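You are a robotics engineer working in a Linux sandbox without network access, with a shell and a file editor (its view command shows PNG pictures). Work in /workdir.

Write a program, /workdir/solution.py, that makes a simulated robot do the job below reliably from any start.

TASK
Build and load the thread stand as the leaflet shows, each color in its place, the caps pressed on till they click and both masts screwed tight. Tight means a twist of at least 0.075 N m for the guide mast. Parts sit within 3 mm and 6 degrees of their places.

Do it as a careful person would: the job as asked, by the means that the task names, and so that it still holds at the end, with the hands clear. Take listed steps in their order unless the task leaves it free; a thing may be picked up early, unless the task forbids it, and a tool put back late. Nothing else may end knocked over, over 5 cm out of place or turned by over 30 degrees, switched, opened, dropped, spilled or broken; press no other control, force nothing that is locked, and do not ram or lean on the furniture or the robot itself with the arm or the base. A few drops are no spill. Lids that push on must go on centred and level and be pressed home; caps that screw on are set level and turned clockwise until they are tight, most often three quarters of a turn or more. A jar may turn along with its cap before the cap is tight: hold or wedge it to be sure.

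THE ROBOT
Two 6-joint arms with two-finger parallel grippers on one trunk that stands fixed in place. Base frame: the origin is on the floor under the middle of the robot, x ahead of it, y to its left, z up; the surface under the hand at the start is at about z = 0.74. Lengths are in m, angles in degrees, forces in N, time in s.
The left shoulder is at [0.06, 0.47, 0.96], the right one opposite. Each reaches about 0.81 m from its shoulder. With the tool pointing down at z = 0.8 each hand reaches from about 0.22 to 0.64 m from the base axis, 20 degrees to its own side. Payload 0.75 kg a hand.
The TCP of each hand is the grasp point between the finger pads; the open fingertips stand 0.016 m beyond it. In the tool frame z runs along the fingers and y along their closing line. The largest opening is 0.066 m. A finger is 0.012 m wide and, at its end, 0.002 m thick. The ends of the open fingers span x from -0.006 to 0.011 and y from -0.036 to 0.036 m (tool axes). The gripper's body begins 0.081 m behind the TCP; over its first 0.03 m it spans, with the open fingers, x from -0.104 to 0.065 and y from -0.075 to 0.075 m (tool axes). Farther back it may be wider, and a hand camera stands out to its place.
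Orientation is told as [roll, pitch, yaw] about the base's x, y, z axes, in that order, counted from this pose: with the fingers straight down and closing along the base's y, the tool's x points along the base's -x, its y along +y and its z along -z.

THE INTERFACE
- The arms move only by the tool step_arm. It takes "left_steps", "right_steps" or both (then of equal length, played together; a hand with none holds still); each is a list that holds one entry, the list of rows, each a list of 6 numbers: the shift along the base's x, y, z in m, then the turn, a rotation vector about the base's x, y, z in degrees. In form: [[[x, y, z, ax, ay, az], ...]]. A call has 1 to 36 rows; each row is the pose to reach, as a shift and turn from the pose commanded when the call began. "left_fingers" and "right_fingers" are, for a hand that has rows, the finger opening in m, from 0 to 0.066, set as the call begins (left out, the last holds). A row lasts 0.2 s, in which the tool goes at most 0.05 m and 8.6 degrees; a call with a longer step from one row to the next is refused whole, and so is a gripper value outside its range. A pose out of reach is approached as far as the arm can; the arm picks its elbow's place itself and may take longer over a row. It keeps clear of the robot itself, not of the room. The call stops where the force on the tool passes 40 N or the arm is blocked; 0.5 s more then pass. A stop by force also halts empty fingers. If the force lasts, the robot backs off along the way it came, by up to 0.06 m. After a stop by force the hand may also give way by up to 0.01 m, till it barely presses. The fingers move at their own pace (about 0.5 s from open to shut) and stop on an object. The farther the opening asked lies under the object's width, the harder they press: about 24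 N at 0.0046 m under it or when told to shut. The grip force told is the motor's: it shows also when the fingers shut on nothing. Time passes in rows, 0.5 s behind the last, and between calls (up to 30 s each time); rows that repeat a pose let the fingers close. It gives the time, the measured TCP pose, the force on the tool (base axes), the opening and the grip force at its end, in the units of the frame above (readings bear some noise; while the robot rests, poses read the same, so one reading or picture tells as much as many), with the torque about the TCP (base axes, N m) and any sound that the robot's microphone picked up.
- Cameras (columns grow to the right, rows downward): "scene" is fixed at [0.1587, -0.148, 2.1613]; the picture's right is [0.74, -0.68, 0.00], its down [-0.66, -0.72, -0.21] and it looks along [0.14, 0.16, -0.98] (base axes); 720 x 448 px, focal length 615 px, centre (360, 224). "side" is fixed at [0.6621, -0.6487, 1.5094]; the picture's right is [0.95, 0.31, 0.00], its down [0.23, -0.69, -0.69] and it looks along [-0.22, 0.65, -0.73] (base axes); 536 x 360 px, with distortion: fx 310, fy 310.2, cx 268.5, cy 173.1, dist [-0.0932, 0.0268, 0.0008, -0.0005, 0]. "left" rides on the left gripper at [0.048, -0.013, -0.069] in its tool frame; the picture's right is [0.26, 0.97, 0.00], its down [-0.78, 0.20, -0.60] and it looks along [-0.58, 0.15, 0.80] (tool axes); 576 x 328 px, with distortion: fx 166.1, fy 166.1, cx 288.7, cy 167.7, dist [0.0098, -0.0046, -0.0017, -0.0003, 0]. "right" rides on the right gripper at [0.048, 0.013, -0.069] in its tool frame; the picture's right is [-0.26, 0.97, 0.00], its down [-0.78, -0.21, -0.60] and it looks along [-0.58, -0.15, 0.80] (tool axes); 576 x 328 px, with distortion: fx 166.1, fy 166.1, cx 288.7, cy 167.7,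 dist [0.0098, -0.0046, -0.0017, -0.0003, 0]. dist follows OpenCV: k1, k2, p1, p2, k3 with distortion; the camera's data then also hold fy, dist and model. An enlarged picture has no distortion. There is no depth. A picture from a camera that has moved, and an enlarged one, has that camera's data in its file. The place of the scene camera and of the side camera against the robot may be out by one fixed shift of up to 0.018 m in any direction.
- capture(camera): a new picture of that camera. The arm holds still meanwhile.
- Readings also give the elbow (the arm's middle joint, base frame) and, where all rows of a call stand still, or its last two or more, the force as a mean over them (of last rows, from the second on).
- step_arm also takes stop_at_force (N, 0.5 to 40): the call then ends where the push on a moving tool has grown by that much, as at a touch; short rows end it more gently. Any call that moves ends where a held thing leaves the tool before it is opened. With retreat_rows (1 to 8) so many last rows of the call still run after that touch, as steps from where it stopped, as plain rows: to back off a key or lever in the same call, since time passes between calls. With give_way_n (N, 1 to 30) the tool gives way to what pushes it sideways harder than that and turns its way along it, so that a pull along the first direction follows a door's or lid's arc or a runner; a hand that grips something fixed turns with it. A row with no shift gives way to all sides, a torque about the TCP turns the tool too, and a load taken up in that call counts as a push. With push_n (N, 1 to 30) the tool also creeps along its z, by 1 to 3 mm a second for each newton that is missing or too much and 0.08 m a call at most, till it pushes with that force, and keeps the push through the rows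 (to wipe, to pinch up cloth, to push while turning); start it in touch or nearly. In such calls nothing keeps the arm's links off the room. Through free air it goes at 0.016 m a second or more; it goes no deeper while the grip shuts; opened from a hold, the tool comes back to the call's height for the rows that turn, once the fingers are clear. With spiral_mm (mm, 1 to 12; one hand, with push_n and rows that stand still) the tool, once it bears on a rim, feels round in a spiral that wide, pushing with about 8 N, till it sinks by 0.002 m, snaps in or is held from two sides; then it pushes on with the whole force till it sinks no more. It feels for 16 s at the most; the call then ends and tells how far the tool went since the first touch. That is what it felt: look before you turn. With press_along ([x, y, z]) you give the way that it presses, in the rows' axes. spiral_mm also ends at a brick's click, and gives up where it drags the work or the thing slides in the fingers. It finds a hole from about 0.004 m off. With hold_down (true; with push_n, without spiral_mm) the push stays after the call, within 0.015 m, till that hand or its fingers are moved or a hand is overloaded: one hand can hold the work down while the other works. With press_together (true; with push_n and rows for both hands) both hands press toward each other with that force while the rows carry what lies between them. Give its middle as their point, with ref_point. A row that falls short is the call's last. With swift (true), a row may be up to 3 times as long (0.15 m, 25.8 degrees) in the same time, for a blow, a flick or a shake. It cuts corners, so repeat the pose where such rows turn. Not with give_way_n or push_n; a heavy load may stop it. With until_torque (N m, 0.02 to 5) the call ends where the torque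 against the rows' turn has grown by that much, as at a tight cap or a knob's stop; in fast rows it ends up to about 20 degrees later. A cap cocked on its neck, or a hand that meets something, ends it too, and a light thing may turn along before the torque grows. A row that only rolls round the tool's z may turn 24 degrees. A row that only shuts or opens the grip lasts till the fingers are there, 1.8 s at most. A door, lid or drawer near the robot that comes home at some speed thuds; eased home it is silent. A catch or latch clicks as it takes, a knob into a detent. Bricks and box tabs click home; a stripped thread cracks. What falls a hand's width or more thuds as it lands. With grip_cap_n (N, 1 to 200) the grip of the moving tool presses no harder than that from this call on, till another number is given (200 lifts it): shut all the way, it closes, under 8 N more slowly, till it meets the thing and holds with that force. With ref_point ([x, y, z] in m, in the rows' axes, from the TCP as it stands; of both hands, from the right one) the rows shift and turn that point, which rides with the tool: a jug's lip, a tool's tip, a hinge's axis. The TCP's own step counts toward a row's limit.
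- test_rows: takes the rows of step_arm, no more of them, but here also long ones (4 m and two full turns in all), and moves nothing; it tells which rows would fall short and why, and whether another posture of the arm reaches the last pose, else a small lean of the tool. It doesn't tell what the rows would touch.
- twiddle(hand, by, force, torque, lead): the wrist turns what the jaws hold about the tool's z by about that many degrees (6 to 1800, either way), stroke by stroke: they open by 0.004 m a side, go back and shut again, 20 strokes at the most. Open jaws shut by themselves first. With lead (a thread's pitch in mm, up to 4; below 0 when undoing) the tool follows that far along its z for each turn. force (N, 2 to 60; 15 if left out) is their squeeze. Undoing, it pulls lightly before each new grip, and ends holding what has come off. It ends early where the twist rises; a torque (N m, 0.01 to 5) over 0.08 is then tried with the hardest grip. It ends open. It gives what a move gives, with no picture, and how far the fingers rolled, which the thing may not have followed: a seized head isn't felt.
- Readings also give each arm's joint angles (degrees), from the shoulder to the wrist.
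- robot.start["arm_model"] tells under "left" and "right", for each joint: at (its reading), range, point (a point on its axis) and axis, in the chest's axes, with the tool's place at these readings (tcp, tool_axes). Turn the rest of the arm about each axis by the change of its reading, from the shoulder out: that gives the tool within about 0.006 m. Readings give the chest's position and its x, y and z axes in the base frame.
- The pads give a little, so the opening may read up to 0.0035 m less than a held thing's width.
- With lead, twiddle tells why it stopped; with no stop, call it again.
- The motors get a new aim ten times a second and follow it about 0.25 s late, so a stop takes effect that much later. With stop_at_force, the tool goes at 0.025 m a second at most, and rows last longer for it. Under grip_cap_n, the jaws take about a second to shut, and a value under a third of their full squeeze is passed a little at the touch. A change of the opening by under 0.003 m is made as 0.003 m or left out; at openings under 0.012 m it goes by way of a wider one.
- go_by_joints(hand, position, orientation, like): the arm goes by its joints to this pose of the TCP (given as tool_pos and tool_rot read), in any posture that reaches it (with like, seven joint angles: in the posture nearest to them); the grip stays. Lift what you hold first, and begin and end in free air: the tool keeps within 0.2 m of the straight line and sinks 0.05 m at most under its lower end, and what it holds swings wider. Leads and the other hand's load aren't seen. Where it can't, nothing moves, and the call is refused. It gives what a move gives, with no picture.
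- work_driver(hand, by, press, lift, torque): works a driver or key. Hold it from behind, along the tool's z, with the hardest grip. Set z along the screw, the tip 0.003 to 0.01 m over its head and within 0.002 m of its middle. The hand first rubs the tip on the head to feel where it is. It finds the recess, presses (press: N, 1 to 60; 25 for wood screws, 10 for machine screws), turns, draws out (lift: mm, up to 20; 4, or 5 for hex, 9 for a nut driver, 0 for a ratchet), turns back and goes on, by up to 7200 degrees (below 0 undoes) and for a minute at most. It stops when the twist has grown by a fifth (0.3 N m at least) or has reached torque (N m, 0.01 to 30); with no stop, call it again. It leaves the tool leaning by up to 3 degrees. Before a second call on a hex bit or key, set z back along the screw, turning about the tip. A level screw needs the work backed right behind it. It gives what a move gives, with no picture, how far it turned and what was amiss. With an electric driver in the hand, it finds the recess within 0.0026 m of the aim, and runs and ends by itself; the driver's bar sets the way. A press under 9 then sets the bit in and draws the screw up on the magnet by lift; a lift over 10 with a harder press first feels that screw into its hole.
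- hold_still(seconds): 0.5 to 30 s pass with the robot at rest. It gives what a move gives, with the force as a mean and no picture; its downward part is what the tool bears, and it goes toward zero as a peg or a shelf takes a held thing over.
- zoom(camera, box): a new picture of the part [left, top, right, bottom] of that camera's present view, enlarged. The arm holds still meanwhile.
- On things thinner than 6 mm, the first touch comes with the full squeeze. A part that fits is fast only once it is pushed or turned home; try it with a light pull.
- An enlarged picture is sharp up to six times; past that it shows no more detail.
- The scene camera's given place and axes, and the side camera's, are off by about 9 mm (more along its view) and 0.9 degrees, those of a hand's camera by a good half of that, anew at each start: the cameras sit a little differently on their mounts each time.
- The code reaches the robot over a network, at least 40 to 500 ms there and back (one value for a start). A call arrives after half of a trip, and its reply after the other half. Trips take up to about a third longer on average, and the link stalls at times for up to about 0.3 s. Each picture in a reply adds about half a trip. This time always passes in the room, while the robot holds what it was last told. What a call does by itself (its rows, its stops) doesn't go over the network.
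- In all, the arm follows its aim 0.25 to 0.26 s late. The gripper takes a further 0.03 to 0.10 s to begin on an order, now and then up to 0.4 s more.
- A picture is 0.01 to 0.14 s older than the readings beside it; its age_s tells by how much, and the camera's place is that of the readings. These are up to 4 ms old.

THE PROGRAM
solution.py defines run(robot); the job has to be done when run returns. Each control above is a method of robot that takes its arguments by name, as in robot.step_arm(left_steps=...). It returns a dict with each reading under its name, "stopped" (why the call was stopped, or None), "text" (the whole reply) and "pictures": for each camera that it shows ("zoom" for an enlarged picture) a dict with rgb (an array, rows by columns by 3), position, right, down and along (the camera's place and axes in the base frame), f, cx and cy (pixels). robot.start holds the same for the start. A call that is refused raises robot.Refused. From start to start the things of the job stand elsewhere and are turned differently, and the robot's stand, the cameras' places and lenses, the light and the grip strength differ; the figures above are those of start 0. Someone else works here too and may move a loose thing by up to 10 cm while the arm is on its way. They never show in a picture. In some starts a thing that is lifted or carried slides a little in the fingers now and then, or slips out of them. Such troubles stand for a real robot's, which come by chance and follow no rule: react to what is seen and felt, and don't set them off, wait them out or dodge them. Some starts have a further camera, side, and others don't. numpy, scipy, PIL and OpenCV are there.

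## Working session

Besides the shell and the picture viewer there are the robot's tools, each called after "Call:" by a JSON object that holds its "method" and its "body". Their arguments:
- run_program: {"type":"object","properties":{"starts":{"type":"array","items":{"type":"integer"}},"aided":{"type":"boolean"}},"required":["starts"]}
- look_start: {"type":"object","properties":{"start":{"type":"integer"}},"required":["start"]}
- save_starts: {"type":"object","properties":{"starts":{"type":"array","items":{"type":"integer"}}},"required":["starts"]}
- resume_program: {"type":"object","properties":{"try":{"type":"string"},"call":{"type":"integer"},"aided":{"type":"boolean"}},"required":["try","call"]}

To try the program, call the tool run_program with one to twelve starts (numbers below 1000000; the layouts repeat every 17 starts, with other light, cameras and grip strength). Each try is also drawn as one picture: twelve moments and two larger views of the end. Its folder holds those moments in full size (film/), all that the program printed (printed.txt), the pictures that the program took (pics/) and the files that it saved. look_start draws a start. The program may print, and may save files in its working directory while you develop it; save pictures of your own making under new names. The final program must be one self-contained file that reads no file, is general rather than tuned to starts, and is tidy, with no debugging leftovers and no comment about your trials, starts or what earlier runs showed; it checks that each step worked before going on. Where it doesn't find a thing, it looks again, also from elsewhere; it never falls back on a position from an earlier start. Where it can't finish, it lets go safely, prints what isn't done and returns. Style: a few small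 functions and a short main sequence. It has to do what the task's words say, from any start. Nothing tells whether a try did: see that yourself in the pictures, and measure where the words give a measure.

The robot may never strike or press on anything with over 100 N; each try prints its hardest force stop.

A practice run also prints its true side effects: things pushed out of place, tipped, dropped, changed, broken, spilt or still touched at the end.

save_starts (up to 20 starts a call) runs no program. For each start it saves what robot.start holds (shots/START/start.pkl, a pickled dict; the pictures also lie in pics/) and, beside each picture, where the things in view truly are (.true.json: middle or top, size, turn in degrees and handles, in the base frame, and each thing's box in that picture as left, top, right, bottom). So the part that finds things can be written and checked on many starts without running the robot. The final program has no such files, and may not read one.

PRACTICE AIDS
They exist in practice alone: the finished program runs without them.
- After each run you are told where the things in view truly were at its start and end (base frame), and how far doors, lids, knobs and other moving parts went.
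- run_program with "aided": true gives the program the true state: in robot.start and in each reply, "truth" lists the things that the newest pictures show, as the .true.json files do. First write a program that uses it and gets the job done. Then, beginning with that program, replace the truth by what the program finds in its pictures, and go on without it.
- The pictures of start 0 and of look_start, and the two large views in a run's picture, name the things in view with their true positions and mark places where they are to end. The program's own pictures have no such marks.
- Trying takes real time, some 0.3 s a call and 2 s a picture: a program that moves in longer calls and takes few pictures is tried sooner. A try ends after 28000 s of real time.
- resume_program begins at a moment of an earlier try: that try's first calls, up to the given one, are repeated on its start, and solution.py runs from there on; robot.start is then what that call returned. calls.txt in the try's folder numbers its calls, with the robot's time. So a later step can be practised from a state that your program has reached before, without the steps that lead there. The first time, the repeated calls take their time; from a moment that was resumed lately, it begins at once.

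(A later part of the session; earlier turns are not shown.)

```bash
cd /workdir; cat src/66_survey* src/68_look*
```

```text
# ---------------------------------------------------------------- finding things from above

CELL, CELLS, CORNER = 2 * MM, (380, 720), np.array([0.2, -0.72])
COUNTS = {'base': 1, 'leaflet': 1, 'guide': 1, 'block': 1, 'cone': 3, 'seat': 3, 'cap': 2, 'reel': 2, 'mast': 2, 'bobbin': 1}


def mosaic(rig, camera):
    """A camera's whole view at three times its resolution."""
    lens = rig.lens[camera]
    whole = {key: 3 * lens[key] for key in ('f', 'cx', 'cy')}
    height, width = lens['rgb'].shape[:2]
    rgb = np.zeros((3 * height, 3 * width, 3), np.uint8)
    for i, j in np.ndindex(3, 3):
        corners = [max(i * width // 3 - 2, 0), max(j * height // 3 - 2, 0),
                   min((i + 1) * width // 3 + 2, width), min((j + 1) * height // 3 + 2, height)]
        tile = rig.robot.zoom(camera=camera, box=corners)['pictures']['zoom']
        k = whole['f'] / tile['f']
        M = np.array([[k, 0, whole['cx'] - 0.5 - k * (tile['cx'] - 0.5)], [0, k, whole['cy'] - 0.5 - k * (tile['cy'] - 0.5)]])
        cv2.warpAffine(tile['rgb'], M, rgb.shape[1::-1], rgb, borderMode=cv2.BORDER_TRANSPARENT)
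    return view_of(camera, {**whole, 'rgb': rgb})


def resting(kind, fallen):
    """The poses in which a thing may rest on the table, with its middle over the origin."""
    shape = SHAPES[kind]
    ways = [(np.eye(3), 360 if kind in ROUND else 4 * MM / shape.radius / DEG)]
    if kind == 'mast' or (fallen and kind in ROUND):
        tilts = [about(1, a) for a in np.arange(90, 135, 0.5) * DEG]
        lying = min(tilts, key=lambda R: R[2] @ shape.middle - (shape.points @ R[2]).min())
        ways = ways[:fallen] + [(lying, 4 * MM / shape.radius / DEG)]
    span = {'leaflet': 40, 'guide': 90}.get(kind, 180)
    floor = TABLE + (REST_TOP * MM if kind == 'guide' else 0)
    return [frame(R=about(2, yaw * DEG)) @ frame([*-(R @ shape.middle)[:2], floor - (shape.points @ R[2]).min()], R)
            for R, step in ways for yaw in np.arange(-span, span, step)]


class Scan:
    """Slides the shapes of things over the table, as one view shows it."""

    def __init__(self, view, world):
        self.world = world
        self.view = View(view.camera, cv2.pyrDown(view.rgb), view.f / 2, view.centre / 2)
        hue = self.view.hue()
        wood = np.median([self.sample(hue, TABLE)[75:250, 110:610]], (0, 1, 2))
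        self.odd = np.uint8(np.clip(norm(hue - wood, axis=2) / 0.2, 0, 1) * 64)
        self.free = np.ones_like(self.odd)
        tensor, axes = edge_tensor(self.view.lab, 1), self.back()[:2, :2]
        self.cues = {way: np.uint8(np.minimum(across(tensor, np.float32(unit(axes @ [-np.sin(a), np.cos(a)]))), 8) * 8)
                     for way, a in enumerate(np.arange(12) * np.pi / 12)}
        self.cues.update(thing=self.odd, table=64 - self.odd)

    def back(self):
        return inv(self.world.camera(self.view.camera))

    def sample(self, image, height):
        """The image as it falls on the grid at this height."""
        K = np.c_[np.eye(3, 2) * self.view.f, np.r_[self.view.centre, 1]]
        H = K @ self.back()[:3] @ np.c_[[0, CELL, 0, 0], [CELL, 0, 0, 0], np.r_[CORNER, height, 1]]
        return cv2.warpPerspective(image, H, CELLS[::-1], flags=cv2.INTER_NEAREST | cv2.WARP_INVERSE_MAP)

    def pixels(self, shape, pose):
        return np.clip(self.view.pixels(put(self.back() @ pose, shape.points)), 0, self.view.size - 1).astype(np.int32)

    def cover(self, shape, pose):
        """Leaves out what a known thing accounts for."""
        hull = cv2.convexHull(self.pixels(shape, pose))
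        cv2.fillConvexPoly(self.free, hull, 0)
        cv2.polylines(self.free, [hull], True, 0, 2)

    def is_free(self, shape, pose):
        u, v = self.pixels(shape, pose).T
        return self.free[v, u].mean() > 0.6

    def table(self):
        """Points of the table's top, well within its edges."""
        wood = cv2.morphologyEx(np.uint8(self.sample(self.cues['table'], TABLE) > 32), cv2.MORPH_OPEN, np.ones((9, 9)))
        _, labels, stats, _ = cv2.connectedComponentsWithStats(wood)
        hull = cv2.convexHull(cv2.findNonZero(np.uint8(labels == 1 + stats[1:, 4].argmax())))
        inner = cv2.erode(cv2.fillConvexPoly(0 * wood, hull, 1), np.ones((41, 41)), borderValue=0)
        return np.insert(CORNER + np.argwhere(inner[::20, ::20]) * 20 * CELL, 2, TABLE, 1)

    def candidates(self, kind, rests, count):
        """Merit and pose of the best few places for a thing that lies in one of the poses rests."""
        layer = lru_cache(80)(lambda cue, height: np.uint16(self.sample(self.cues[cue] * (cue == 'table' or self.free), height)))
        (nx, ny), best, which = CELLS, np.zeros(CELLS, np.uint16), np.zeros(CELLS, int)
        for i, rest in enumerate(rests):
            merit, tests = np.zeros_like(best), probes(kind, rest)
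            for (x, y, z), cue in tests:
                dx, dy = round(x / CELL), round(y / CELL)
                merit[max(-dx, 0):nx - max(dx, 0), max(-dy, 0):ny - max(dy, 0)] += \
                    layer(cue, round(z / 0.008) * 0.008)[max(dx, 0):nx + min(dx, 0), max(dy, 0):ny + min(dy, 0)]
            np.putmask(which, merit > best, i)
            np.maximum(best, merit, best)
        peaks = np.argwhere((best == cv2.dilate(best, np.ones((13, 13)))) & (best > 0))
        peaks = peaks[np.argsort(best[tuple(peaks.T)])[::-1][:count]]
        return [(best[i, j] / len(tests) / 64, frame([*CORNER + np.array([i, j]) * CELL, 0]) @ rests[which[i, j]])
                for i, j in peaks]


def probes(kind, rest):
    """Points of a thing in this pose, each with what shows there from above: an edge's way, the thing or the table."""
    shape = SHAPES[kind]
    some = lambda rows, count: np.random.default_rng(0).choice(rows[rows[:, 2] < TABLE + 0.1], count)
    points, tangents = shape.edges(put(inv(rest), 9 * UP), 3 * MM)
    points, tangents = put(rest, points), tangents @ rest[:3, :3].T
    ways = np.round(np.arctan2(tangents[:, 1], tangents[:, 0]) / np.pi * 12) % 12
    tests = [(p[:3], p[3]) for p in some(np.c_[points, ways], 70)]
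    if kind != 'block':
        tests += [(p, 'thing') for p in some(put(rest, shape.points * ([0.6, 0.6, 1] if kind in ROUND else 1)), 40)]
    if kind in ('mast', 'leaflet'):
        beside = np.vstack([points + 5 * MM * np.cross(tangents, side * UP) for side in (1, -1)])
        tests += [(p, 'table') for p in some(beside[shape.distance(put(inv(rest), beside)) > 4 * MM], 30)]
    return tests


def sweep(world, view, lost):
    """Seeks the lost things in the view, the plainest first; gives those that are still missing."""
    scan, first, lost = Scan(view, world), world.table is None, list(lost)
    for hand in SIDE:
        scan.cover(world.hand_shape(hand), world.tool(hand))
    for thing in world.things:
        if thing not in lost and thing.kind != 'base':
            scan.cover(thing.shape, world.pose(thing))
    for least in (1.15, 0.85):
        for kind in dict.fromkeys(t.kind for t in lost):
            seekers, shape, fits = [t for t in lost if t.kind == kind], SHAPES[kind], []
            for merit, pose in scan.candidates(kind, resting(kind, not first), 2 * len(seekers) + 2):
                near = covariance(spread(3, 20 if kind == 'base' else 3, 1, 1.5), inv(pose) @ frame(put(pose, shape.middle)))
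                part = view.around(put(scan.back() @ pose, shape.points))
                x, _, share = fit(part, shape, scan.back() @ pose, near, world.hiders(view.camera, *lost))
                shift = put(pose @ twist(x), shape.middle) - put(pose, shape.middle)
                fits.append((merit + share / 2, frame(shift * [1, 1, 0]) @ pose, near, part))
            trace('scan', kind, '|' + ','.join('%.0f' % (100 * f[0]) for f in fits))  # DEV
            for score, pose, near, part in sorted(fits, key=lambda f: -f[0]):
                if seekers and score > least and scan.is_free(shape, pose):
                    thing = seekers.pop()
                    world.reset(thing, pose)
                    world.loosen(thing, world.doubt(thing, spread(100, 0.2, 0.1, 20)))
                    world.see(part, thing, 0, near=near)
                    scan.cover(shape, world.pose(thing))
                    lost.remove(thing)
    if first:
        world.table = put(scan.back(), scan.table())
    return lost


# ---------------------------------------------------------------- looking

HUES = {'cone': {'red': (0.8, 0.6), 'yellow': (0, 1), 'blue': (0.2, -1)}, 'reel': {'green': (-0.6, 0.8), 'pink': (0.9, 0.4)}}


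def points_of(world, *things):
    return np.vstack([put(world.pose(t), t.shape.points) for t in things])


def slips(world, thing):
    """How a thing may have moved unseen: down and round the closing line in a hand, or else along the table."""
    middle = put(world.pose(thing), thing.shape.middle)
    if thing.carrier in SIDE:
        tool = world.tool(thing.carrier)
        return (world.doubt(thing, spread(0.1, 5, 0)) +
                world.doubt(thing, np.r_[2 * MM, 0, 2 * MM, 0, 3 * DEG, 0], put(tool, PAD), tool))
    if thing.carrier:
        return world.doubt(thing, spread(0.5, 2, 2))
    return world.doubt(thing, spread(4, 0.2, 0.1, 0.01 if thing.kind in ROUND and thing.pose[2, 2] > 0.7 else 1.5), middle)


def look(rig, camera, things, points=None, margin=12 * MM):
    """Takes a picture of the things, or of these points, and tells for each thing whether it was found."""
    world = rig.world
    view = rig.picture(camera, points_of(world, *things) if points is None else points, margin)
    return [world.see(view, t, 0.35 if t.kind in ('mast', 'guide') else 0.52, slips(world, t)) for t in things]


def overlook(rig, hand, point, swing=0.0):
    """Brings the hand's camera to where it has the point before it, if it can from the side swing."""
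    world = rig.world
    for share, tilt, height in product((1, 0.5, 0), (25, 35, 10, 45, 55, -5), (0.14, 0.2, 0.26)):
        R = leaning(bearing(hand, point) + share * swing, tilt * DEG)
        T = frame(point + R[:, 2] * height / R[2, 2], R)
        q = world.joints(hand, T)
        if joint_room(q) > 4 * DEG and clearance(arm_points(world, hand, q, hand_shape(OPEN).points), obstacles(world)) > 0.03:
            return reach(rig, hand, T, 0, OPEN)
    raise Failed(f'the {hand} camera finds no place to look from')


def nearer_hand(point):
    return 'left' if point[1] > 0 else 'right'


def survey(rig, lost):
    """Seeks the lost things, and those that have left their places, from above and then with the hands' cameras."""
    world = rig.world
    for hand in SIDE:
        park(rig, hand)
    view = mosaic(rig, 'scene')
    if world.table is not None:
        back = inv(world.camera('scene'))
        lost = lost + [t for t in world.things if t.kind in COUNTS and not t.carrier and t not in lost and
                       not world.see(view.around(put(back, points_of(world, t))), t, 0.3, slips(world, t))]
    lost = sweep(world, view, lost)
    for y, x in product((-0.35, 0.35, -0.1, 0.1), (0.4, 0.6)):
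        if lost:
            overlook(rig, nearer_hand([x, y]), np.array([x, y, TABLE + 0.1]))
            lost = sweep(world, mosaic(rig, nearer_hand([x, y])), lost)
    if lost:
        raise Failed(f'the {lost[0]} was not found')


def calibrate(rig, hand):
    """Learns the errors of an arm and its camera from views of its fingers and of the base."""
    world, seen = rig.world, 0
    base = world.all('base')[0]
    for swing in (0, 50, -45):
        overlook(rig, hand, put(world.pose(base), base.shape.middle) + [0, 0.05 * SIDE[hand], 0], SIDE[hand] * swing * DEG)
        tips = finger_edges(world.width[hand])
        if not seen:
            world.observe(rig.picture(hand, put(world.tool(hand), tips.points), 12 * MM), tips, hand, (), 0.6)
        seen += look(rig, hand, [base], margin=40 * MM)[0]
    if seen < 2:
        raise Failed(f'the {hand} camera does not find the base')


def tell_colours(rig, kind):
    """Names the colours of the cones or reels by the thread on their sides."""
    world, hues = rig.world, []
    for thing in world.all(kind):
        hand = nearer_hand(world.pose(thing)[:3, 3])
        overlook(rig, hand, world.pose(thing)[:3, 3])
        view = rig.picture(hand, points_of(world, thing), 25 * MM)
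        if not world.see(view, thing, 0.52, slips(world, thing)):
            raise Failed(f'the {thing} is not where it was')
        C = inv(world.camera(hand)) @ world.pose(thing)
        side = thing.shape.points[abs(thing.shape.points[:, 2] - 25 * MM) < 15 * MM]
        uv = view.pixels(put(C, side[~thing.shape.hides(inv(C)[:3, 3], side, -1 * MM)]))
        hues.append(np.median(view.hue()[tuple(uv[view.shows(uv)].astype(int).T[::-1])], 0))
        trace('hue', kind, hues[-1])  # DEV
    names = max(permutations(HUES[kind]), key=lambda names: sum(unit(hue) @ HUES[kind][n] for hue, n in zip(hues, names)))
    for thing, name in zip(world.all(kind), names):
        thing.colour = name
```

```bash
cd /workdir; cat src/70_plan* src/75_handle*
```

```text
# ---------------------------------------------------------------- choosing hands, grips and stops

PAD = np.array([4, 0, 9]) * MM
# For each kind: the height at which it is best gripped, its width there, and the opening that passes over it, in mm.
GRIPS = {'cone pin': (66, 8, 24), 'spool pin': (52, 8, 24), 'seat': (21, 20.5, 38), 'cone': (48, 35, 54),
         'reel': (36, 31.5, 50), 'cap': (12, 17, 32), 'bobbin': (10, 20.8, 36), 'mast': (105, 14, 32), 'guide': (7.5, 22, 36)}

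# A way to hold a thing: its cost so far, its further cost at the goal, the tool's pose in the thing's frame before
# and after the closing fingers have squared the thing, and the tool's poses in the room for taking and putting it.
Hold = namedtuple('Hold', 'cost fitting hand grip squared tools')


class Site:
    """Where a thing goes: at xy of the host, or of the room, down from the height entry to seat, in mm.

    It is let go the height short over its seat.
    """

    def __init__(self, host, xy, entry, seat, short=0, resting=np.eye(4)):
        self.host, self.xy, self.resting = host, xy, resting
        self.seat, self.depth, self.short = seat * MM, (entry - seat) * MM, short * MM

    def pose(self, world, height=0.0):
        """The pose of a thing that is at this height over its seat."""
        host = world.pose(self.host)
        point = put(host, np.r_[np.multiply(self.xy, MM), self.seat + height])
        return frame(point, about(2, np.arctan2(host[1, 0], host[0, 0]))) @ self.resting


def grip_pose(point, R, depth=0):
    """The tool's pose in the frame of a thing that it holds at this point."""
    return frame(np.array(point) * MM, R) @ frame(-PAD - depth * MM * UP)


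@lru_cache(None)
def grips(kind, lying):
    """All the holds for a thing of this kind."""
    shape, height = SHAPES[kind], GRIPS[kind][0]
    if kind == 'guide':
        found = [(abs(roll) / 10 + abs(skew) / 3, (s / 60) ** 2, [0, s, height], leaning(90 * DEG, tilt * DEG), 1,
                  about(1, roll * DEG) @ about(2, skew * DEG))
                 for s in (0, -35, -65, -115, -132) for tilt in (0, 15, 30, 40, 47, 53)
                 for roll in (0, 10, -10, 20, -20, 28, -28) for skew in (0, 7, -7, 14, -14, 20, -20)]
    elif lying:
        found = [(abs(share - 0.4) * 3 + depth / 3 + abs(skew) / 4, np.inf,
                  [0, 0, share * shape.middle[2] * 2 / MM], leaning(0, tilt * DEG), depth, about(0, skew * DEG))
                 for share in (0.25, 0.4, 0.55, 0.7) for tilt in (-75, -60, -52, -45, 65, 75, 90, 105, 120, 130, 138)
                 for depth in (0, 3.5) for skew in (0, 25, -25)]
    else:
        found = [(0, ((tilt - 25) / 15 if kind == 'mast' else (tilt - 35) / 35) ** 2, [0, 0, height], leaning(0, tilt * DEG), 0, np.eye(3))
                 for tilt in (0, 8, 15, 25, 35, 43, 50, 57, 65, 75)]
    palm = Shape(*PALM).points
    return [Hold(cost, fitting, hand, grip_pose(point, slant @ R, depth), grip_pose(point, R, depth), ())
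            for cost, fitting, point, R, depth, slant in found
            if shape.distance(put(grip_pose(point, R, depth), palm)).min() > 3 * MM for hand in SIDE]


@lru_cache(None)
def spins(count):
    return np.array([frame(R=about(2, a)) for a in np.arange(count) * 2 * np.pi / count])


def strains(world, hand, tools, height):
    """How awkward each tool pose is for the arm that comes down to it from this height."""
    low = world.joints(hand, tools)
    high = world.joints(hand, raised(tools, height), low)
    room = np.minimum(joint_room(low), joint_room(high)) * (low[:, 4] * high[:, 4] > 0)
    return np.where(room > 0, (8 * DEG / (room + 2 * DEG)) ** 2 + 0.15 * (low[:, 3] ** 2 + low[:, 5] ** 2), np.inf)


class Planner:
    """Finds the holds with which a thing can be taken and put."""

    def __init__(self, world, thing, to_come=()):
        self.world, self.thing, self.things = world, thing, obstacles(world, thing, others=to_come)
        self.body = hand_shape(GRIPS[thing.kind][2] * MM).points
        self.turns = spins(48 if thing.kind in ROUND else 2)

    def crowding(self, hand, T, height):
        """How tight the way down to the tool pose is."""
        points = arm_points(self.world, hand, self.world.joints(hand, T), self.body)
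        if clearance(points, self.things) < 1.5 * MM:
            return np.inf
        gap = min(clearance(points + z * UP, self.things) for z in (10 * MM, height / 2, height))
        return (8 * MM / gap) ** 2 if gap > 2.5 * MM else np.inf

    def easiest(self, holds, pose, height=HOVER, count=1):
        """The cheapest of the holds for coming down from a height to the thing's pose, or to one that looks the same."""
        poses, queue, found = pose @ self.turns, [], {}
        for hand in {hold.hand for hold in holds}:
            own = [n for n, hold in enumerate(holds) if hold.hand == hand]
            tools = (poses @ np.array([holds[n].grip for n in own])[:, None]).reshape(-1, 4, 4)
            costs = np.repeat([holds[n].cost for n in own], len(poses)) + 8 * tools[:, 2, 1] ** 2
            costs += strains(self.world, hand, tools, height)
            queue += [(costs[i], own[i // len(poses)], i % len(poses), False) for i in np.flatnonzero(costs < 40)]
        heapq.heapify(queue)
        while queue and len(found) < count and queue[0][0] < 40:
            cost, n, i, checked = heapq.heappop(queue)
            hold = holds[n]
            if checked:
                found.setdefault(n, hold._replace(cost=cost, grip=hold.squared, tools=(*hold.tools, poses[i] @ hold.grip)))
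            elif n not in found:
                heapq.heappush(queue, (cost + self.crowding(hold.hand, poses[i] @ hold.grip, height), n, i, True))
        return list(found.values())

    def fitting(self, holds, site, count=1):
        holds = [hold._replace(cost=hold.cost + hold.fitting) for hold in holds]
        return self.easiest(holds, site.pose(self.world, site.short), site.depth + HOVER, count)

    def stops(self, site, lying):
        """Free sites where the thing may rest for a while, the nearest to its goal first."""
        world, kind, table = self.world, self.thing.kind, self.world.table_points()
        if 'pin' in kind and not lying:
            found = [Site(world.all('base')[0], xy, BASE_TOP, PIN_FOOT) for xy in CONE_HOLES + SPOOL_HOLES]
        else:
            ways = [np.eye(4)] if kind in ROUND else spins(24)[:12]
            if lying:
                ways = [raised(pose, -TABLE) for pose in resting(kind, True)[1::12]]
            found = [Site(None, p[:2] / MM, TABLE / MM, TABLE / MM, 0, way) for way in ways for p in table
                     if p[0] < 0.62 and abs(p[1]) < 0.5]
        for stop in sorted(found, key=lambda s: norm((s.pose(world) - site.pose(world))[:2, 3])):
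            points = put(stop.pose(world), self.thing.shape.points) + stop.depth * UP
            if (norm(points[::20, None, :2] - table[:, :2], axis=2).min(1).max() < 0.04 and
                    all(clearance(points + z * UP, self.things) > 25 * MM for z in (0.026, 0.06))):
                yield stop

    def detours(self, starts, ends, stops, best):
        """Legs to stops where one of the holds ends can take over, till none can be much cheaper than the best."""
        for n, stop in enumerate(stops if starts and ends else ()):
            if best < starts[0].cost + ends[0].cost + 4 + n / 30:
                break
            pose, height = stop.pose(self.world), stop.depth + HOVER
            for onward in self.easiest(ends, pose, height):
                for hold in self.easiest(starts, pose, height):
                    best = min(best, hold.cost + onward.cost + 2)
                    yield hold.cost + onward.cost + 2, hold, stop

    def next_leg(self, site):
        """A hold and the site to take the thing to with it: the goal, or a stop from which other holds get there."""
        world, kind, pose = self.world, self.thing.kind, self.world.pose(self.thing)
        if self.thing.carrier in SIDE:
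            grip = inv(world.own(self.thing))
            starts = [Hold(0, self.thing.fitting, self.thing.carrier, grip, grip, ())]
        else:
            starts = self.easiest(grips(kind, pose[2, 2] < 0.7), pose, count=16)
        legs = [(hold.cost, hold, site) for hold in self.fitting(starts, site)]
        best = legs[0][0] if legs else np.inf
        if best > 7:
            legs += self.detours(starts, self.fitting(grips(kind, False), site, 8), self.stops(site, False), best)
        if not legs and pose[2, 2] < 0.7:
            raising = [hold for hold in grips(kind, True) if hold.grip[2, 2] < -0.1]
            legs += self.detours(starts, raising, self.stops(site, True), best)
        TR['why'] = len(starts)  # DEV
        if not legs:
            raise Failed(f'no hand can bring the {self.thing} to its place')
        return min(legs, key=lambda leg: leg[0])[1:]


# ---------------------------------------------------------------- taking and putting

def holds(rig, hand, thing):
    return abs(rig.world.width[hand] + 1.3 * MM - GRIPS[thing.kind][1] * MM) < 3.5 * MM


def grasp(rig, hand, thing):
    """Shuts the fingers on the thing, which squares it between them."""
    world = rig.world
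    rig.fingers(hand, 0)
    trace('grip', thing, '%.1f' % (world.width[hand] / MM))  # DEV
    if not holds(rig, hand, thing):
        rig.fingers(hand, GRIPS[thing.kind][2] * MM)
        raise Failed(f'the fingers missed the {thing}')
    world.hand_over(thing, hand)
    tool, free = world.tool(hand), 2 if thing.kind in ROUND else 1
    world.loosen(thing, world.doubt(thing, np.r_[0.5 * MM, 4 * MM, 0.5 * MM, 8 * DEG, 0.7 * DEG, 8 * DEG], put(tool, PAD), tool))
    point = put(inv(world.own(thing)), PAD) * (np.arange(3) >= free)
    world.insist(lambda x: np.r_[put(world.own(thing, x), point)[1], world.own(thing, x)[1, free:3]], [thing],
                 [0.3 * MM] + [1 * DEG] * (3 - free))


def take(rig, thing, hold):
    """Comes down on the thing, looking as it goes, and grips it."""
    world, hand = rig.world, hold.hand
    relative = inv(world.pose(thing)) @ hold.tools[0]
    above = points_of(world, thing)[:, 2].max() + 25 * MM - hold.tools[0][2, 3]
    reach(rig, hand, hold.tools[0], max(HOVER, above), GRIPS[thing.kind][2] * MM)
    for height in (15 * MM, 0):
        if not look(rig, hand, [thing])[0]:
            raise Failed(f'the {thing} is not where it was')
        glide(rig, hand, raised(world.pose(thing) @ relative, height))
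    trace('at', fmt(untwist(inv(world.pose(thing) @ relative) @ world.tool(hand))[:3] / MM))  # DEV
    grasp(rig, hand, thing)
    thing.fitting = hold.fitting


def offset(world, thing, site):
    """Where the thing is against its seat."""
    return world.pose(thing)[:3, 3] - site.pose(world)[:3, 3]


def gap(world, thing, site):
    """How high the thing is over its seat; the guide, at its higher end."""
    return offset(world, thing, site)[2] + (thing.kind == 'guide') * abs(world.pose(thing)[2, 1]) * MAST_STUDS[0][1] * MM


def sight(rig, hand, thing, site):
    """Looks at the thing, at its site and at what is there; tells whether the thing and the base were found."""
    world, things = rig.world, [thing]
    if site.host and site.host.carrier:
        things = [site.host.carrier, site.host] + [t for t in world.things if t.carrier is site.host and t.done] + things
    elif site.host:
        things = [site.host] + (world.all('mast') if thing.kind == 'guide' else []) + things
    around = site.pose(world, site.depth)[:3, 3] + 30 * MM * np.r_[np.eye(3)[:2], -np.eye(3)]
    found = look(rig, hand, things, np.vstack([points_of(world, thing), around]))
    if thing.kind == 'guide':
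        look(rig, 'scene', things)
    return found[0] and found[-1]


def lower(rig, thing, hold, site):
    """Carries the thing to its site and lets it down into it, anew if it comes to stand on the rim."""
    world, hand = rig.world, hold.hand
    turned = inv(site.pose(world, site.short)) @ hold.tools[-1] @ world.own(thing)
    aim = lambda height: site.pose(world, height) @ turned @ inv(world.own(thing))
    reach(rig, hand, aim(site.depth), HOVER - 5 * MM)
    if not sight(rig, hand, thing, site):
        raise Failed(f'the {thing} or its place is not where it was')
    for _ in range(6):
        for height in (10 * MM, 7 * MM, 4 * MM):
            glide(rig, hand, aim(site.depth + height))
            sight(rig, hand, thing, site)
            trace('over', fmt(offset(world, thing, site) / MM))  # DEV
            if norm(offset(world, thing, site)[:2]) < (1.5 * MM if site.host else 5 * MM):
                break
        glide(rig, hand, aim(max(site.depth - 14 * MM, site.short - 2 * MM)), touching=True, pace=0.2)
        trace('read', fmt(offset(world, thing, site) / MM), fmt(rig.reading[hand + '_ft_force']))  # DEV
        sight(rig, hand, thing, site)
        trace('seen', fmt(offset(world, thing, site) / MM), 'entry %.0f' % (site.depth / MM))  # DEV
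        if gap(world, thing, site) < max(site.depth - 4 * MM, site.short + 2 * MM):
            break
        glide(rig, hand, aim(site.depth + 20 * MM))
    else:
        raise Failed(f'the {thing} does not go in')
    if gap(world, thing, site) > site.short + 1.5 * MM:
        glide(rig, hand, aim(site.short - 2 * MM), touching=True, pace=0.2)
        trace('down', fmt(offset(world, thing, site) / MM), fmt(rig.reading[hand + '_ft_force']))  # DEV


def press(rig, hand, point, force):
    """Presses straight down at a point that the hand holds, by bending each joint as far as that force would."""
    world = rig.world
    q, held = world.q[hand], put(inv(world.tool(hand)), point)
    slopes = jacobian(lambda q: put(forward(hand, q, world.x[world.arm[hand]]), held), q)[1]
    return rig.drive(hand, [q - force * slopes[2] / STIFFNESS], touching=True, pace=0.2)


def let_go(rig, hand, thing, site):
    """Opens the fingers, draws back and sees that the thing sits in its site."""
    world = rig.world
    world.hand_over(thing, site.host)
    rig.fingers(hand, GRIPS[thing.kind][2] * MM)
    if site.host:
        world.reset(thing, frame(np.r_[site.xy, 0] * MM + site.seat * UP, about(2, np.arctan2(thing.pose[1, 0], thing.pose[0, 0]))), site.host)
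    world.loosen(thing, world.doubt(thing, spread(0.3, 0.4, 1 if 'pin' in thing.kind else 0.4) if site.host else spread(1.5, 1, 1)))
    rise(rig, hand, 30 * MM)
    seen = sight(rig, hand, thing, site)
    trace('left', thing, fmt(offset(world, thing, site) / MM), 'tilt', fmt(world.pose(thing)[:2, 2] / DEG))  # DEV
    if not seen or (site.host and (norm(offset(world, thing, site)[:2]) > 3 * MM or gap(world, thing, site) > 2.5 * MM)):
        raise Failed(f'the {thing} does not sit in its place')
```

```bash
cd /workdir; cat src/77_fasten* src/80_job*; cat dev/trace.py; cat dev/replay.py
```

```text
# ---------------------------------------------------------------- pressing and screwing

TIGHT, TURNS, SWING = 0.1, 5, 70 * DEG


def heading_of(T):
    return np.arctan2(-T[0, 1], T[1, 1])


def swing_round(rig, hand, mast, goal, **options):
    """Swings the tool round the mast toward this heading from the arm's bearing; gives the angle that it managed."""
    world, things = rig.world, obstacles(rig.world, mast)
    axis, start, path = frame(world.pose(mast)[:3, 3]), world.tool(hand), [world.q[hand]]
    room = lambda q: min(1, joint_room(q) / (4 * DEG),
                         clearance(arm_points(world, hand, q, world.hand_shape(hand).points), things) / (8 * MM))
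    angle = (bearing(hand, axis[:3, 3]) + goal - heading_of(start) + np.pi) % (2 * np.pi) - np.pi
    steps = 1 + int(abs(angle) / (7.5 * DEG))
    for share in np.arange(1, steps + 1) / steps:
        q = world.joints(hand, axis @ frame(R=about(2, share * angle)) @ inv(axis) @ start, path[-1])
        if room(q) < room(path[-1]) or abs(q - path[-1]).max() > 25 * DEG:
            break
        path.append(q)
    rig.drive(hand, path, **options)
    return abs(angle) * (len(path) - 1) / steps


def regrip(rig, hand, mast, site, tilt, heading, shut=True):
    """Lets go of the mast, swings to the heading, centres the fingers on it and shuts them."""
    world, (height, _, opening) = rig.world, GRIPS['mast']
    rig.fingers(hand, opening * MM)
    swing_round(rig, hand, mast, heading)
    world.loosen(mast, world.doubt(mast, spread(0.1, 0.5, 0.3)))
    world.loosen(site.host, world.doubt(site.host, spread(1.5, 0, 0, 0.5), world.pose(mast)[:3, 3]))
    if not look(rig, hand, [site.host, mast], points_of(world, mast), 25 * MM)[1]:
        raise Failed('the mast is not on its stud')
    glide(rig, hand, frame(site.pose(world)[:3, 3]) @ grip_pose([0, 0, height], leaning(heading_of(world.tool(hand)), tilt)))
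    if shut:
        rig.fingers(hand, 0)
        if not holds(rig, hand, mast):
            raise Failed('the fingers missed the mast')


def twists(rig, hand, mast, site, tilt, shut):
    """The twists that the wrist feels on a short way clockwise round the mast."""
    regrip(rig, hand, mast, site, tilt, 20 * DEG, shut)
    for heading in np.arange(13, -16, -7) * DEG:
        swing_round(rig, hand, mast, heading, touching=shut)
        yield rig.reading[hand + '_torque'][2]


def screw(rig, hand, mast, site):
    """Turns the mast down its thread, and on till the fingers slip on it at a twist that is felt to be enough."""
    world = rig.world
    world.hand_over(mast, site.host)
    tilt = np.arccos(-world.tool(hand)[2, 2])
    turned = swing_round(rig, hand, mast, -SWING, touching=True)
    for _ in range(40):
        regrip(rig, hand, mast, site, tilt, SWING)
        turned += swing_round(rig, hand, mast, -SWING, touching=True)
        trace('stroke', '%.0f' % (turned / DEG), 'gap', fmt(offset(world, mast, site) / MM), 'base', fmt(world.pose(site.host)[:2, 3] / MM))  # DEV
        if turned > TURNS * 2 * np.pi:
            gripping, free = [list(twists(rig, hand, mast, site, tilt, shut)) for shut in (True, False)]
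            trace('twists', gripping, free, rig.reading['clock'])  # DEV
            if max(gripping) - np.mean(free) > TIGHT:
                return
    raise Failed('the mast does not get tight')


def click_on(rig, hand, cap, site):
    """Presses the cap harder and harder till it clicks."""
    world = rig.world
    world.hand_over(cap, site.host)
    for force in range(10, 39, 4):
        press(rig, hand, site.pose(world)[:3, 3], force)
        trace('press', force, rig.sounds, fmt(rig.reading[hand + '_ft_force']))  # DEV
        if 'snap' in rig.sounds:
            rig.drive(hand, [world.q[hand]])
            return
    raise Failed('the cap does not click')



# ---------------------------------------------------------------- the job

def recover(rig, thing):
    """Draws the hands back and finds out where things are."""
    world = rig.world
    if thing.carrier in SIDE and not holds(rig, thing.carrier, thing):
        world.reset(thing, frame([0, 0, -1]))
    for hand in SIDE:
        if thing.carrier != hand and world.width[hand] < (GRIPS[thing.kind][2] - 3) * MM:
            rig.fingers(hand, GRIPS[thing.kind][2] * MM)
    survey(rig, [thing] if thing.pose[2, 3] == -1 else [])


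def advance(rig, thing, site, fasten):
    """Takes the thing up, or puts it in its site or at a stop on the way there."""
    world = rig.world
    hold, goal = Planner(world, thing).next_leg(site)
    trace('== leg', thing, hold.hand, 'cost %.1f' % hold.cost, 'goal' if goal is site else 'stop', 'held' if thing.carrier in SIDE else '', 't%.0f' % rig.reading['clock'])  # DEV
    if thing.carrier in SIDE:
        lower(rig, thing, hold, goal)
    else:
        engaged = fasten and thing.carrier is site.host
        take(rig, thing, hold)
        if not engaged:
            rise(rig, hold.hand, 35 * MM)
            look(rig, hold.hand, [thing])
            return
    if fasten and goal is site:
        fasten(rig, hold.hand, thing, site)
    let_go(rig, hold.hand, thing, goal)
    thing.done = goal is site


def bring(rig, thing, site, fasten=None):
    """Gets the thing into its site, and tries again after a mishap."""
    rig.sounds, mishap = '', False
    for _ in range(10):
        try:
            if mishap:
                recover(rig, thing)
            mishap = False
            advance(rig, thing, site, fasten)
        except Failed as trouble:
            print(f'Trying again, as {trouble}.')
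            mishap = True
        if thing.done:
            return
    raise Failed(f'the {thing} could not be put in its place')


def clear_way(rig, guide, site):
    """Lays the guide down elsewhere if the masts would bar the way to it."""
    world, every = rig.world, grips('guide', False)
    masts = [(Shape(Lathe([(15, 0), (15, 180)])), Site(site.host, xy, 0, BASE_TOP).pose(world)) for xy in MAST_STUDS]
    now, later = Planner(world, guide), Planner(world, guide, masts)
    if not later.easiest(every, world.pose(guide)):
        starts, ends = now.easiest(every, world.pose(guide), count=16), later.fitting(every, site, 8)
        legs = list(later.detours(starts, ends, later.stops(site, False), np.inf))
        if legs:
            bring(rig, guide, min(legs, key=lambda leg: leg[0])[2])
            guide.done = False


def furnish(world):
    """Adds what stands in or under the things that were found."""
    block, guide = world.all('block')[0], world.all('guide')[0]
    for kind, holes in BLOCK_HOLES.items():
        for xy in holes:
            pin = world.add(kind, frame(np.r_[xy, 6] * MM), block)
            world.loosen(pin, world.doubt(pin, spread(1, 0.5, 2)))
    world.add('rests', world.pose(guide))


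def nearest(world, kind, site):
    """The loose thing of this kind that is nearest to the site."""
    goal = site.pose(world)[:3, 3]
    return min((t for t in world.all(kind) if not t.done), key=lambda t: norm(world.pose(t)[:3, 3] - goal))


def prepare(rig):
    world = rig.world
    survey(rig, [world.add(kind, frame([0, 0, -1])) for kind, count in COUNTS.items() for _ in range(count)])
    furnish(world)
    for hand in ('right', 'left'):
        calibrate(rig, hand)
    for kind in HUES:
        tell_colours(rig, kind)


def fill(rig, kind, sites, colours=None, fasten=None):
    """Brings a thing of the kind to each site, beginning with the site that is farthest from where they lie."""
    world, placed = rig.world, {}
    middle = np.mean([world.pose(t)[:3, 3] for t in world.all(kind)], 0)
    for i in np.argsort([-norm(site.pose(world)[:3, 3] - middle) for site in sites]):
        placed[i] = next(t for t in world.all(kind) if t.colour == colours[i]) if colours else nearest(world, kind, sites[i])
        bring(rig, placed[i], sites[i], fasten)
    return [placed[i] for i in range(len(sites))]


def run(robot):
    rig = Rig(robot)
    prepare(rig)
    base = rig.world.all('base')[0]
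    pins = fill(rig, 'cone pin', [Site(base, xy, BASE_TOP, PIN_FOOT) for xy in CONE_HOLES])
    fill(rig, 'seat', [Site(pin, (0, 0), 90, 13) for pin in pins])
    fill(rig, 'cone', [Site(pin, (0, 0), 90, 17) for pin in pins], ('red', 'yellow', 'blue'))
    pins = fill(rig, 'spool pin', [Site(base, xy, BASE_TOP, PIN_FOOT) for xy in SPOOL_HOLES])
    fill(rig, 'reel', [Site(pin, (0, 0), 76, 13) for pin in pins], ('green', 'pink'))
    fill(rig, 'cap', [Site(pin, (0, 0), 76, 65, 3) for pin in pins], fasten=click_on)
    fill(rig, 'bobbin', [Site(base, BOBBIN_STUD, 38, BASE_TOP, 8)])
    checkpoint(rig, 'masts')  # DEV
    top = Site(base, (35, 0), 195, 181)
    clear_way(rig, rig.world.all('guide')[0], top)
    fill(rig, 'mast', [Site(base, xy, 35, BASE_TOP, 5) for xy in MAST_STUDS], fasten=screw)
    checkpoint(rig, 'guide')  # DEV
    fill(rig, 'guide', [top])
    for hand in SIDE:
        park(rig, hand)

# ---- dev only
import pickle, time, os, sys, traceback
np.set_printoptions(linewidth=220, suppress=True, precision=2)
TR = dict(n=0, calls=0, t0=time.time(), log=[], verbose=1, pics=0)
def fmt(x): return '[' + ' '.join('%.1f' % v for v in x) + ']'
def trace(kind, *a):
    if kind == 'see':
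        view, shape, C, x, hiders, share, surprise, item, moved = a
        TR['n'] += 1
        name = getattr(item, 'kind', 'finger').replace(' ', '_')
        uv0 = view.outline(shape, C, hiders, 9)[1]; uv = view.outline(shape, C @ twist(x), hiders, 6)[1]
        print('   see %d #%d %s %s n%d sh %.2f sur %.1f d%s r%s%s' % (TR['n'], TR['calls'], view.camera[0], name, len(uv), share, surprise, fmt(x[:3] / MM), fmt(x[3:] / DEG), ' MOVED %.0f' % moved if moved > 4 else ''))
        if TR.get('draw', 1):
            im = view.rgb.copy()
            for u, col in ((uv0, (255, 0, 0)), (uv, (0, 255, 0))):
                for p in u: cv2.circle(im, tuple(int(c) for c in p * 16), 11, col, -1, cv2.LINE_AA, 4)
            cv2.putText(im, '%d %s %s %.2f' % (TR['n'], view.camera, name, share), (4, 16), 0, .55, (0, 255, 255), 1, cv2.LINE_AA)
            cv2.imwrite(TR.get('dir', '') + 'see_%04d.jpg' % TR['n'], im[..., ::-1], [cv2.IMWRITE_JPEG_QUALITY, 88])
    elif kind == 'drive':
        hand, slack, err, r = a
        if TR['verbose'] > 1 or r['stopped']:
            print('   drive #%d %s t%.0f slack %s err %s F %s w %.1f %s' % (TR['calls'], hand[0], r['clock'], np.round(slack / DEG, 2), np.round(err / DEG, 2), fmt(r[hand + '_ft_force']), r[hand + '_width'] / MM, r['stopped'] or ''))
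    elif kind == 'settle':
        if TR['verbose'] > 1: print('   settle', a[0][0], np.round(a[1], 2), np.round(a[2], 2))
    else:
        print('#%d' % TR['calls'], kind, *a)
class Spy:
    "records every call; pictures are kept as png bytes"
    def __init__(s, robot):
        s.robot, s.start, s.Refused = robot, robot.start, robot.Refused
        TR['log'].append(('start', {}, s.pack(robot.start)))
    def pack(s, r):
        r = dict(r)
        r['pictures'] = {k: {**p, 'rgb': cv2.imencode('.jpg', p['rgb'], [cv2.IMWRITE_JPEG_QUALITY, 97, cv2.IMWRITE_JPEG_SAMPLING_FACTOR, cv2.IMWRITE_JPEG_SAMPLING_FACTOR_444])[1]} for k, p in r.get('pictures', {}).items()}
        return r
    def __getattr__(s, name):
        def f(**k):
            r = getattr(s.robot, name)(**k); TR['calls'] += 1
            TR['log'].append((name, k, s.pack(r)))
            extra = [l for l in r.get('text', '').splitlines() if not l.startswith(('clock', 'left', 'right', 'chest')) and name != 'zoom']
            if extra: print('#%d TEXT' % TR['calls'], extra)
            if 'truth' in r: TR['truth'] = r['truth']
            return r
        return f
def unpack(r):
    r = dict(r); r['pictures'] = {k: {**p, 'rgb': cv2.imdecode(p['rgb'], 1)} for k, p in r['pictures'].items()}; return r
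def spied(main):
    def run(robot):
        out = sys.stdout; sys.stdout = open('trace.txt', 'w', buffering=1)
        try: main(Spy(robot))
        except Exception as e: traceback.print_exc(file=sys.stdout); out.write('EXC %r\n' % e)
        finally:
            sys.stdout = out
            for l in open('trace.txt'):
                if l[0] not in ' #T' or l.startswith('Trying'): print(l[:110].rstrip())
            pickle.dump(TR['log'], open('log.pkl', 'wb')); print('real time %.0f s, cpu %.0f s, calls %d' % (time.time() - TR['t0'], time.process_time(), TR['calls']))
    return run
def checkpoint(rig, name, **extra):
    w = rig.world; ix = lambda c: w.things.index(c) if isinstance(c, Thing) else c
    things = [dict(t.__dict__, shape=None, carrier=ix(t.carrier)) for t in w.things]
    pickle.dump(dict(world={**w.__dict__, 'things': things}, slack=rig.slack, lens=rig.lens, reading={k: v for k, v in rig.reading.items() if k != 'pictures'}, extra=extra), open('ck_%s.pkl' % name, 'wb'))
    print('CK', name, 'call', TR['calls'])
def restore(robot, path):
    d = pickle.load(open(path, 'rb')); rig = Rig.__new__(Rig); w = World.__new__(World); w.__dict__.update(d['world'])
    ts = [Thing(t['kind'], None, None, None) for t in w.things]
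    for t, s in zip(ts, w.things): t.__dict__.update(s, shape=SHAPES[s['kind']], carrier=ts[s['carrier']] if isinstance(s['carrier'], int) else s['carrier'])
    w.things = ts; rig.sounds = ''; rig.world, rig.robot, rig.slack, rig.lens, rig.reading = w, robot, d['slack'], d['lens'], d['reading']
    return rig, d['extra']
import sys; sys.path.insert(0,'/workdir/dev')
from core import *
import core
KIND={'thread stand base':'base','thread guide':'guide','cone pin':'cone pin','spool pin':'spool pin','cone seat':'seat','thread cone':'cone','thread reel':'reel','wound bobbin':'bobbin'}
class Fake:
    def __init__(s,start): s.start=start
def load(run):
    log=pickle.load(open(f'/workdir/runs/{run}/log.pkl','rb'))
    return log
def views(log):
    "yields (index, rig, view)"
    rig=Rig(Fake(unpack(log[0][2]))); w=rig.world
    yield 0,rig,None
    for i,(name,args,r) in enumerate(log[1:],1):
        if name=='zoom':
            p=unpack(r)['pictures']['zoom']; c=args['camera']
            if c in SIDE: w.moved(c,polish(c,camera_pose(p)@inv(w.mount[c]),w.q[c]))
            yield i,rig,view_of(c,p)
        elif 'left_tool_pos' in r: rig.take(r)
def mosaic_of(log):
    s=unpack(log[0][2])['pictures']['scene']
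    tiles=[unpack(r)['pictures']['zoom'] for n,a,r in log if n=='zoom' and a['camera']=='scene'][:9]
    whole={k:3*s[k] for k in ('f','cx','cy')}; size=tuple(3*np.array(s['rgb'].shape[1::-1]))
    rgb=cv2.resize(s['rgb'],size)
    for t in tiles:
        k=whole['f']/t['f']
        M=np.array([[k,0,whole['cx']-.5-k*(t['cx']-.5)],[0,k,whole['cy']-.5-k*(t['cy']-.5)]])
        cv2.warpAffine(t['rgb'],M,size,rgb,borderMode=cv2.BORDER_TRANSPARENT)
    return view_of('scene',{**whole,'rgb':rgb}),camera_pose(s)
def topdown(v,C,px=.002,x=(1.1,.2),y=(.75,-.75)):
    X,Y=np.meshgrid(np.arange(x[0],x[1],-px),np.arange(y[0],y[1],-px),indexing='ij')
    uv=v.pixels(put(inv(C),np.dstack([X,Y,0*X+TABLE])))
    return cv2.remap(cv2.GaussianBlur(v.rgb,(0,0),px*400),uv.astype(np.float32),None,cv2.INTER_LINEAR)
```

```bash
cd /workdir; cat runs/033_start48/trace.txt | cut -c1-200 | head -90; ls runs/033_start48 | head -30
```

```text
#11 scan base |113,76,70,81
#11 scan leaflet |146,107,98,91
   see 1 #11 s leaflet n191 sh 1.00 sur 1.3 d[-2.7 1.2 -0.5] r[0.4 1.2 -0.3]
#11 scan guide |132,109,99,87
   see 2 #11 s guide n228 sh 0.99 sur 4.6 d[-0.3 0.1 22.7] r[0.0 -1.4 -0.4]
#11 scan block |105,92,76,70
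#11 scan cone |141,131,117,101,98,92,97,91
   see 3 #11 s cone n127 sh 0.85 sur 1.0 d[-0.2 -0.3 1.8] r[-0.9 0.3 0.0]
   see 4 #11 s cone n123 sh 0.75 sur 2.3 d[3.7 5.5 2.1] r[-0.3 0.1 -0.0]
   see 5 #11 s cone n130 sh 0.58 sur 3.2 d[5.1 5.9 -2.5] r[-1.3 -0.2 0.0]
#11 scan seat |137,135,135,98,96,93,93,76
   see 6 #11 s seat n96 sh 0.95 sur 0.5 d[-0.1 0.0 2.1] r[-0.3 -0.2 0.0]
   see 7 #11 s seat n97 sh 0.92 sur 0.7 d[-0.6 0.8 3.3] r[-0.0 -0.1 -0.0]
   see 8 #11 s seat n93 sh 0.92 sur 0.6 d[-1.2 1.1 2.3] r[-0.0 -0.1 0.0]
#11 scan cap |133,118,118,131,93,88
   see 9 #11 s cap n75 sh 0.84 sur 0.8 d[-0.5 -1.0 4.0] r[-0.0 0.0 -0.0]
   see 10 #11 s cap n78 sh 0.90 sur 0.7 d[-0.7 -0.6 3.4] r[-0.2 -0.0 -0.0]
#11 scan reel |137,131,68,70,70,64
   see 11 #11 s reel n88 sh 0.80 sur 0.7 d[0.0 0.2 3.4] r[-0.1 -0.1 -0.0]
   see 12 #11 s reel n101 sh 0.82 sur 0.9 d[-1.0 1.1 2.6] r[0.5 0.3 -0.0]
#11 scan mast |113,93,87,78,80,79
#11 scan bobbin |141,100,91,83
   see 13 #11 s bobbin n65 sh 0.85 sur 0.5 d[0.0 -0.2 2.2] r[-0.1 -0.3 0.0]
#11 scan base |129,78,77,64
   see 14 #11 s base n373 sh 0.88 sur 1.7 d[-0.5 -0.2 16.3] r[-0.4 1.5 -0.4]
#11 scan block |107,75,73,68
   see 15 #11 s block n164 sh 0.80 sur 2.6 d[-0.1 0.3 6.8] r[-0.4 1.0 -3.0]
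#11 scan mast |108,93,84,84,81,77
   see 16 #11 s mast n118 sh 0.53 sur 1.2 d[2.6 -3.1 -0.0] r[-1.6 0.1 -0.1]
#21 scan mast |34,21,21,21
#21 scan mast |34,21,21,21
#31 scan mast |4,4,4,15
#31 scan mast |4,4,4,15
#42 scan mast |32,29,28,21
#42 scan mast |32,29,28,21
#52 scan mast |9,8,8,8
#52 scan mast |9,8,8,8
#63 scan mast |17,16,16,16
#63 scan mast |17,16,16,16
#73 scan mast |9,9,9,9
#73 scan mast |9,9,9,9
#84 scan mast |23,21,21,23
#84 scan mast |23,21,21,23
#94 scan mast |12,11,9,9
#94 scan mast |12,11,9,9
Traceback (most recent call last):
  File "solution.py", line 1641, in run
    try: main(Spy(robot))
         ~~~~^^^^^^^^^^^^
  File "solution.py", line 1574, in run
    prepare(rig)
    ~~~~~~~^^^^^
  File "solution.py", line 1554, in prepare
    survey(rig, [world.add(kind, frame([0, 0, -1])) for kind, count in COUNTS.items() for _ in range(count)])
    ~~~~~~^^^^^^^^^^^^^^^^^^^^^^^^^^^^^^^^^^^^^^^^^^^^^^^^^^^^^^^^^^^^^^^^^^^^^^^^^^^^^^^^^^^^^^^^^^^^^^^^^^^
  File "solution.py", line 1083, in survey
    raise Failed(f'the {lost[0]} was not found')
<run_path>.Failed: the mast was not found
calls.txt
film
film.png
log.pkl
pics
printed.txt
see_0001.jpg
see_0002.jpg
see_0003.jpg
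see_0004.jpg
see_0005.jpg
see_0006.jpg
see_0007.jpg
see_0008.jpg
see_0009.jpg
see_0010.jpg
see_0011.jpg
see_0012.jpg
see_0013.jpg
see_0014.jpg
see_0015.jpg
see_0016.jpg
solution.py
trace.txt
```

```bash
cd /workdir; grep -n "Trying\|== leg" runs/033_start56/trace.txt | cut -c1-160; grep -n "Trying\|== leg" runs/033_start60/trace.txt | cut -c1-160 | tail -40
```

```text
48:#36 == leg cone pin right cost 0.7 goal  t75
54:#45 == leg cone pin right cost 0.3 goal held t91
70:#56 == leg cone pin right cost 0.7 goal  t104
76:#64 == leg cone pin right cost 0.2 goal held t116
89:#73 == leg cone pin right cost 0.6 goal  t128
95:#81 == leg cone pin right cost 0.4 goal held t140
108:#90 == leg seat right cost 2.8 goal  t152
114:#98 == leg seat right cost 0.9 goal held t166
125:Trying again, as the right wrist could not be turned over.
142:#109 == leg seat right cost 0.9 goal held t174
149:Trying again, as the right wrist could not be turned over.
166:#120 == leg seat right cost 0.9 goal held t189
170:Trying again, as the seat or its place is not where it was.
187:#136 == leg seat right cost 0.9 goal held t206
194:Trying again, as the right wrist could not be turned over.
211:#147 == leg seat right cost 0.9 goal held t218
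218:Trying again, as the right wrist could not be turned over.
235:#158 == leg seat right cost 0.9 goal held t231
239:Trying again, as the seat or its place is not where it was.
256:#174 == leg seat right cost 0.9 goal held t248
260:Trying again, as the seat or its place is not where it was.
277:#190 == leg seat right cost 0.9 goal held t266
281:Trying again, as the seat or its place is not where it was.
298:#206 == leg seat right cost 0.9 goal held t283
302:Trying again, as the seat or its place is not where it was.
242:#173 == leg seat left cost 0.6 goal held t298
260:#183 == leg blue cone left cost 0.7 stop  t322
266:#191 == leg blue cone left cost 0.5 stop held t337
275:#200 == leg blue cone right cost 0.6 goal  t352
277:Trying again, as the blue cone is not where it was.
294:#213 == leg blue cone right cost 0.5 goal  t367
300:#221 == leg blue cone right cost 0.3 goal held t387
327:#233 == leg yellow cone left cost 2.2 goal  t405
333:#244 == leg yellow cone left cost 1.6 goal held t427
355:#256 == leg red cone left cost 0.9 goal  t446
361:#264 == leg red cone left cost 0.3 goal held t459
383:#274 == leg spool pin right cost 0.8 goal  t475
389:#283 == leg spool pin right cost 0.3 goal held t493
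402:#292 == leg spool pin right cost 0.6 goal  t507
408:#300 == leg spool pin right cost 0.5 goal held t520
424:#311 == leg pink reel left cost 1.6 goal  t535
430:#322 == leg pink reel left cost 1.6 goal held t555
456:#338 == leg green reel left cost 1.1 goal  t578
462:#348 == leg green reel left cost 0.4 goal held t593
478:Trying again, as the left wrist could not be turned over.
488:#362 == leg green reel left cost 0.4 goal held t606
506:#372 == leg cap right cost 1.1 goal  t626
512:#381 == leg cap right cost 0.7 goal held t646
541:#395 == leg cap right cost 0.9 goal  t666
547:#403 == leg cap right cost 0.5 goal held t681
571:#415 == leg bobbin right cost 1.5 goal  t698
577:#425 == leg bobbin right cost 0.8 goal held t716
611:Trying again, as the bobbin does not sit in its place.
618:#461 == leg bobbin right cost 1.4 goal  t754
624:#469 == leg bobbin right cost 0.8 goal held t771
640:Trying again, as the bobbin does not sit in its place.
647:#490 == leg bobbin right cost 1.3 goal  t790
653:#498 == leg bobbin right cost 0.8 goal held t807
669:Trying again, as the bobbin does not sit in its place.
676:#519 == leg bobbin right cost 1.3 goal  t825
682:#527 == leg bobbin right cost 0.8 goal held t843
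698:Trying again, as the bobbin does not sit in its place.
705:#548 == leg bobbin right cost 1.4 goal  t862
711:#556 == leg bobbin right cost 0.8 goal held t879
724:Trying again, as the bobbin does not sit in its place.
```

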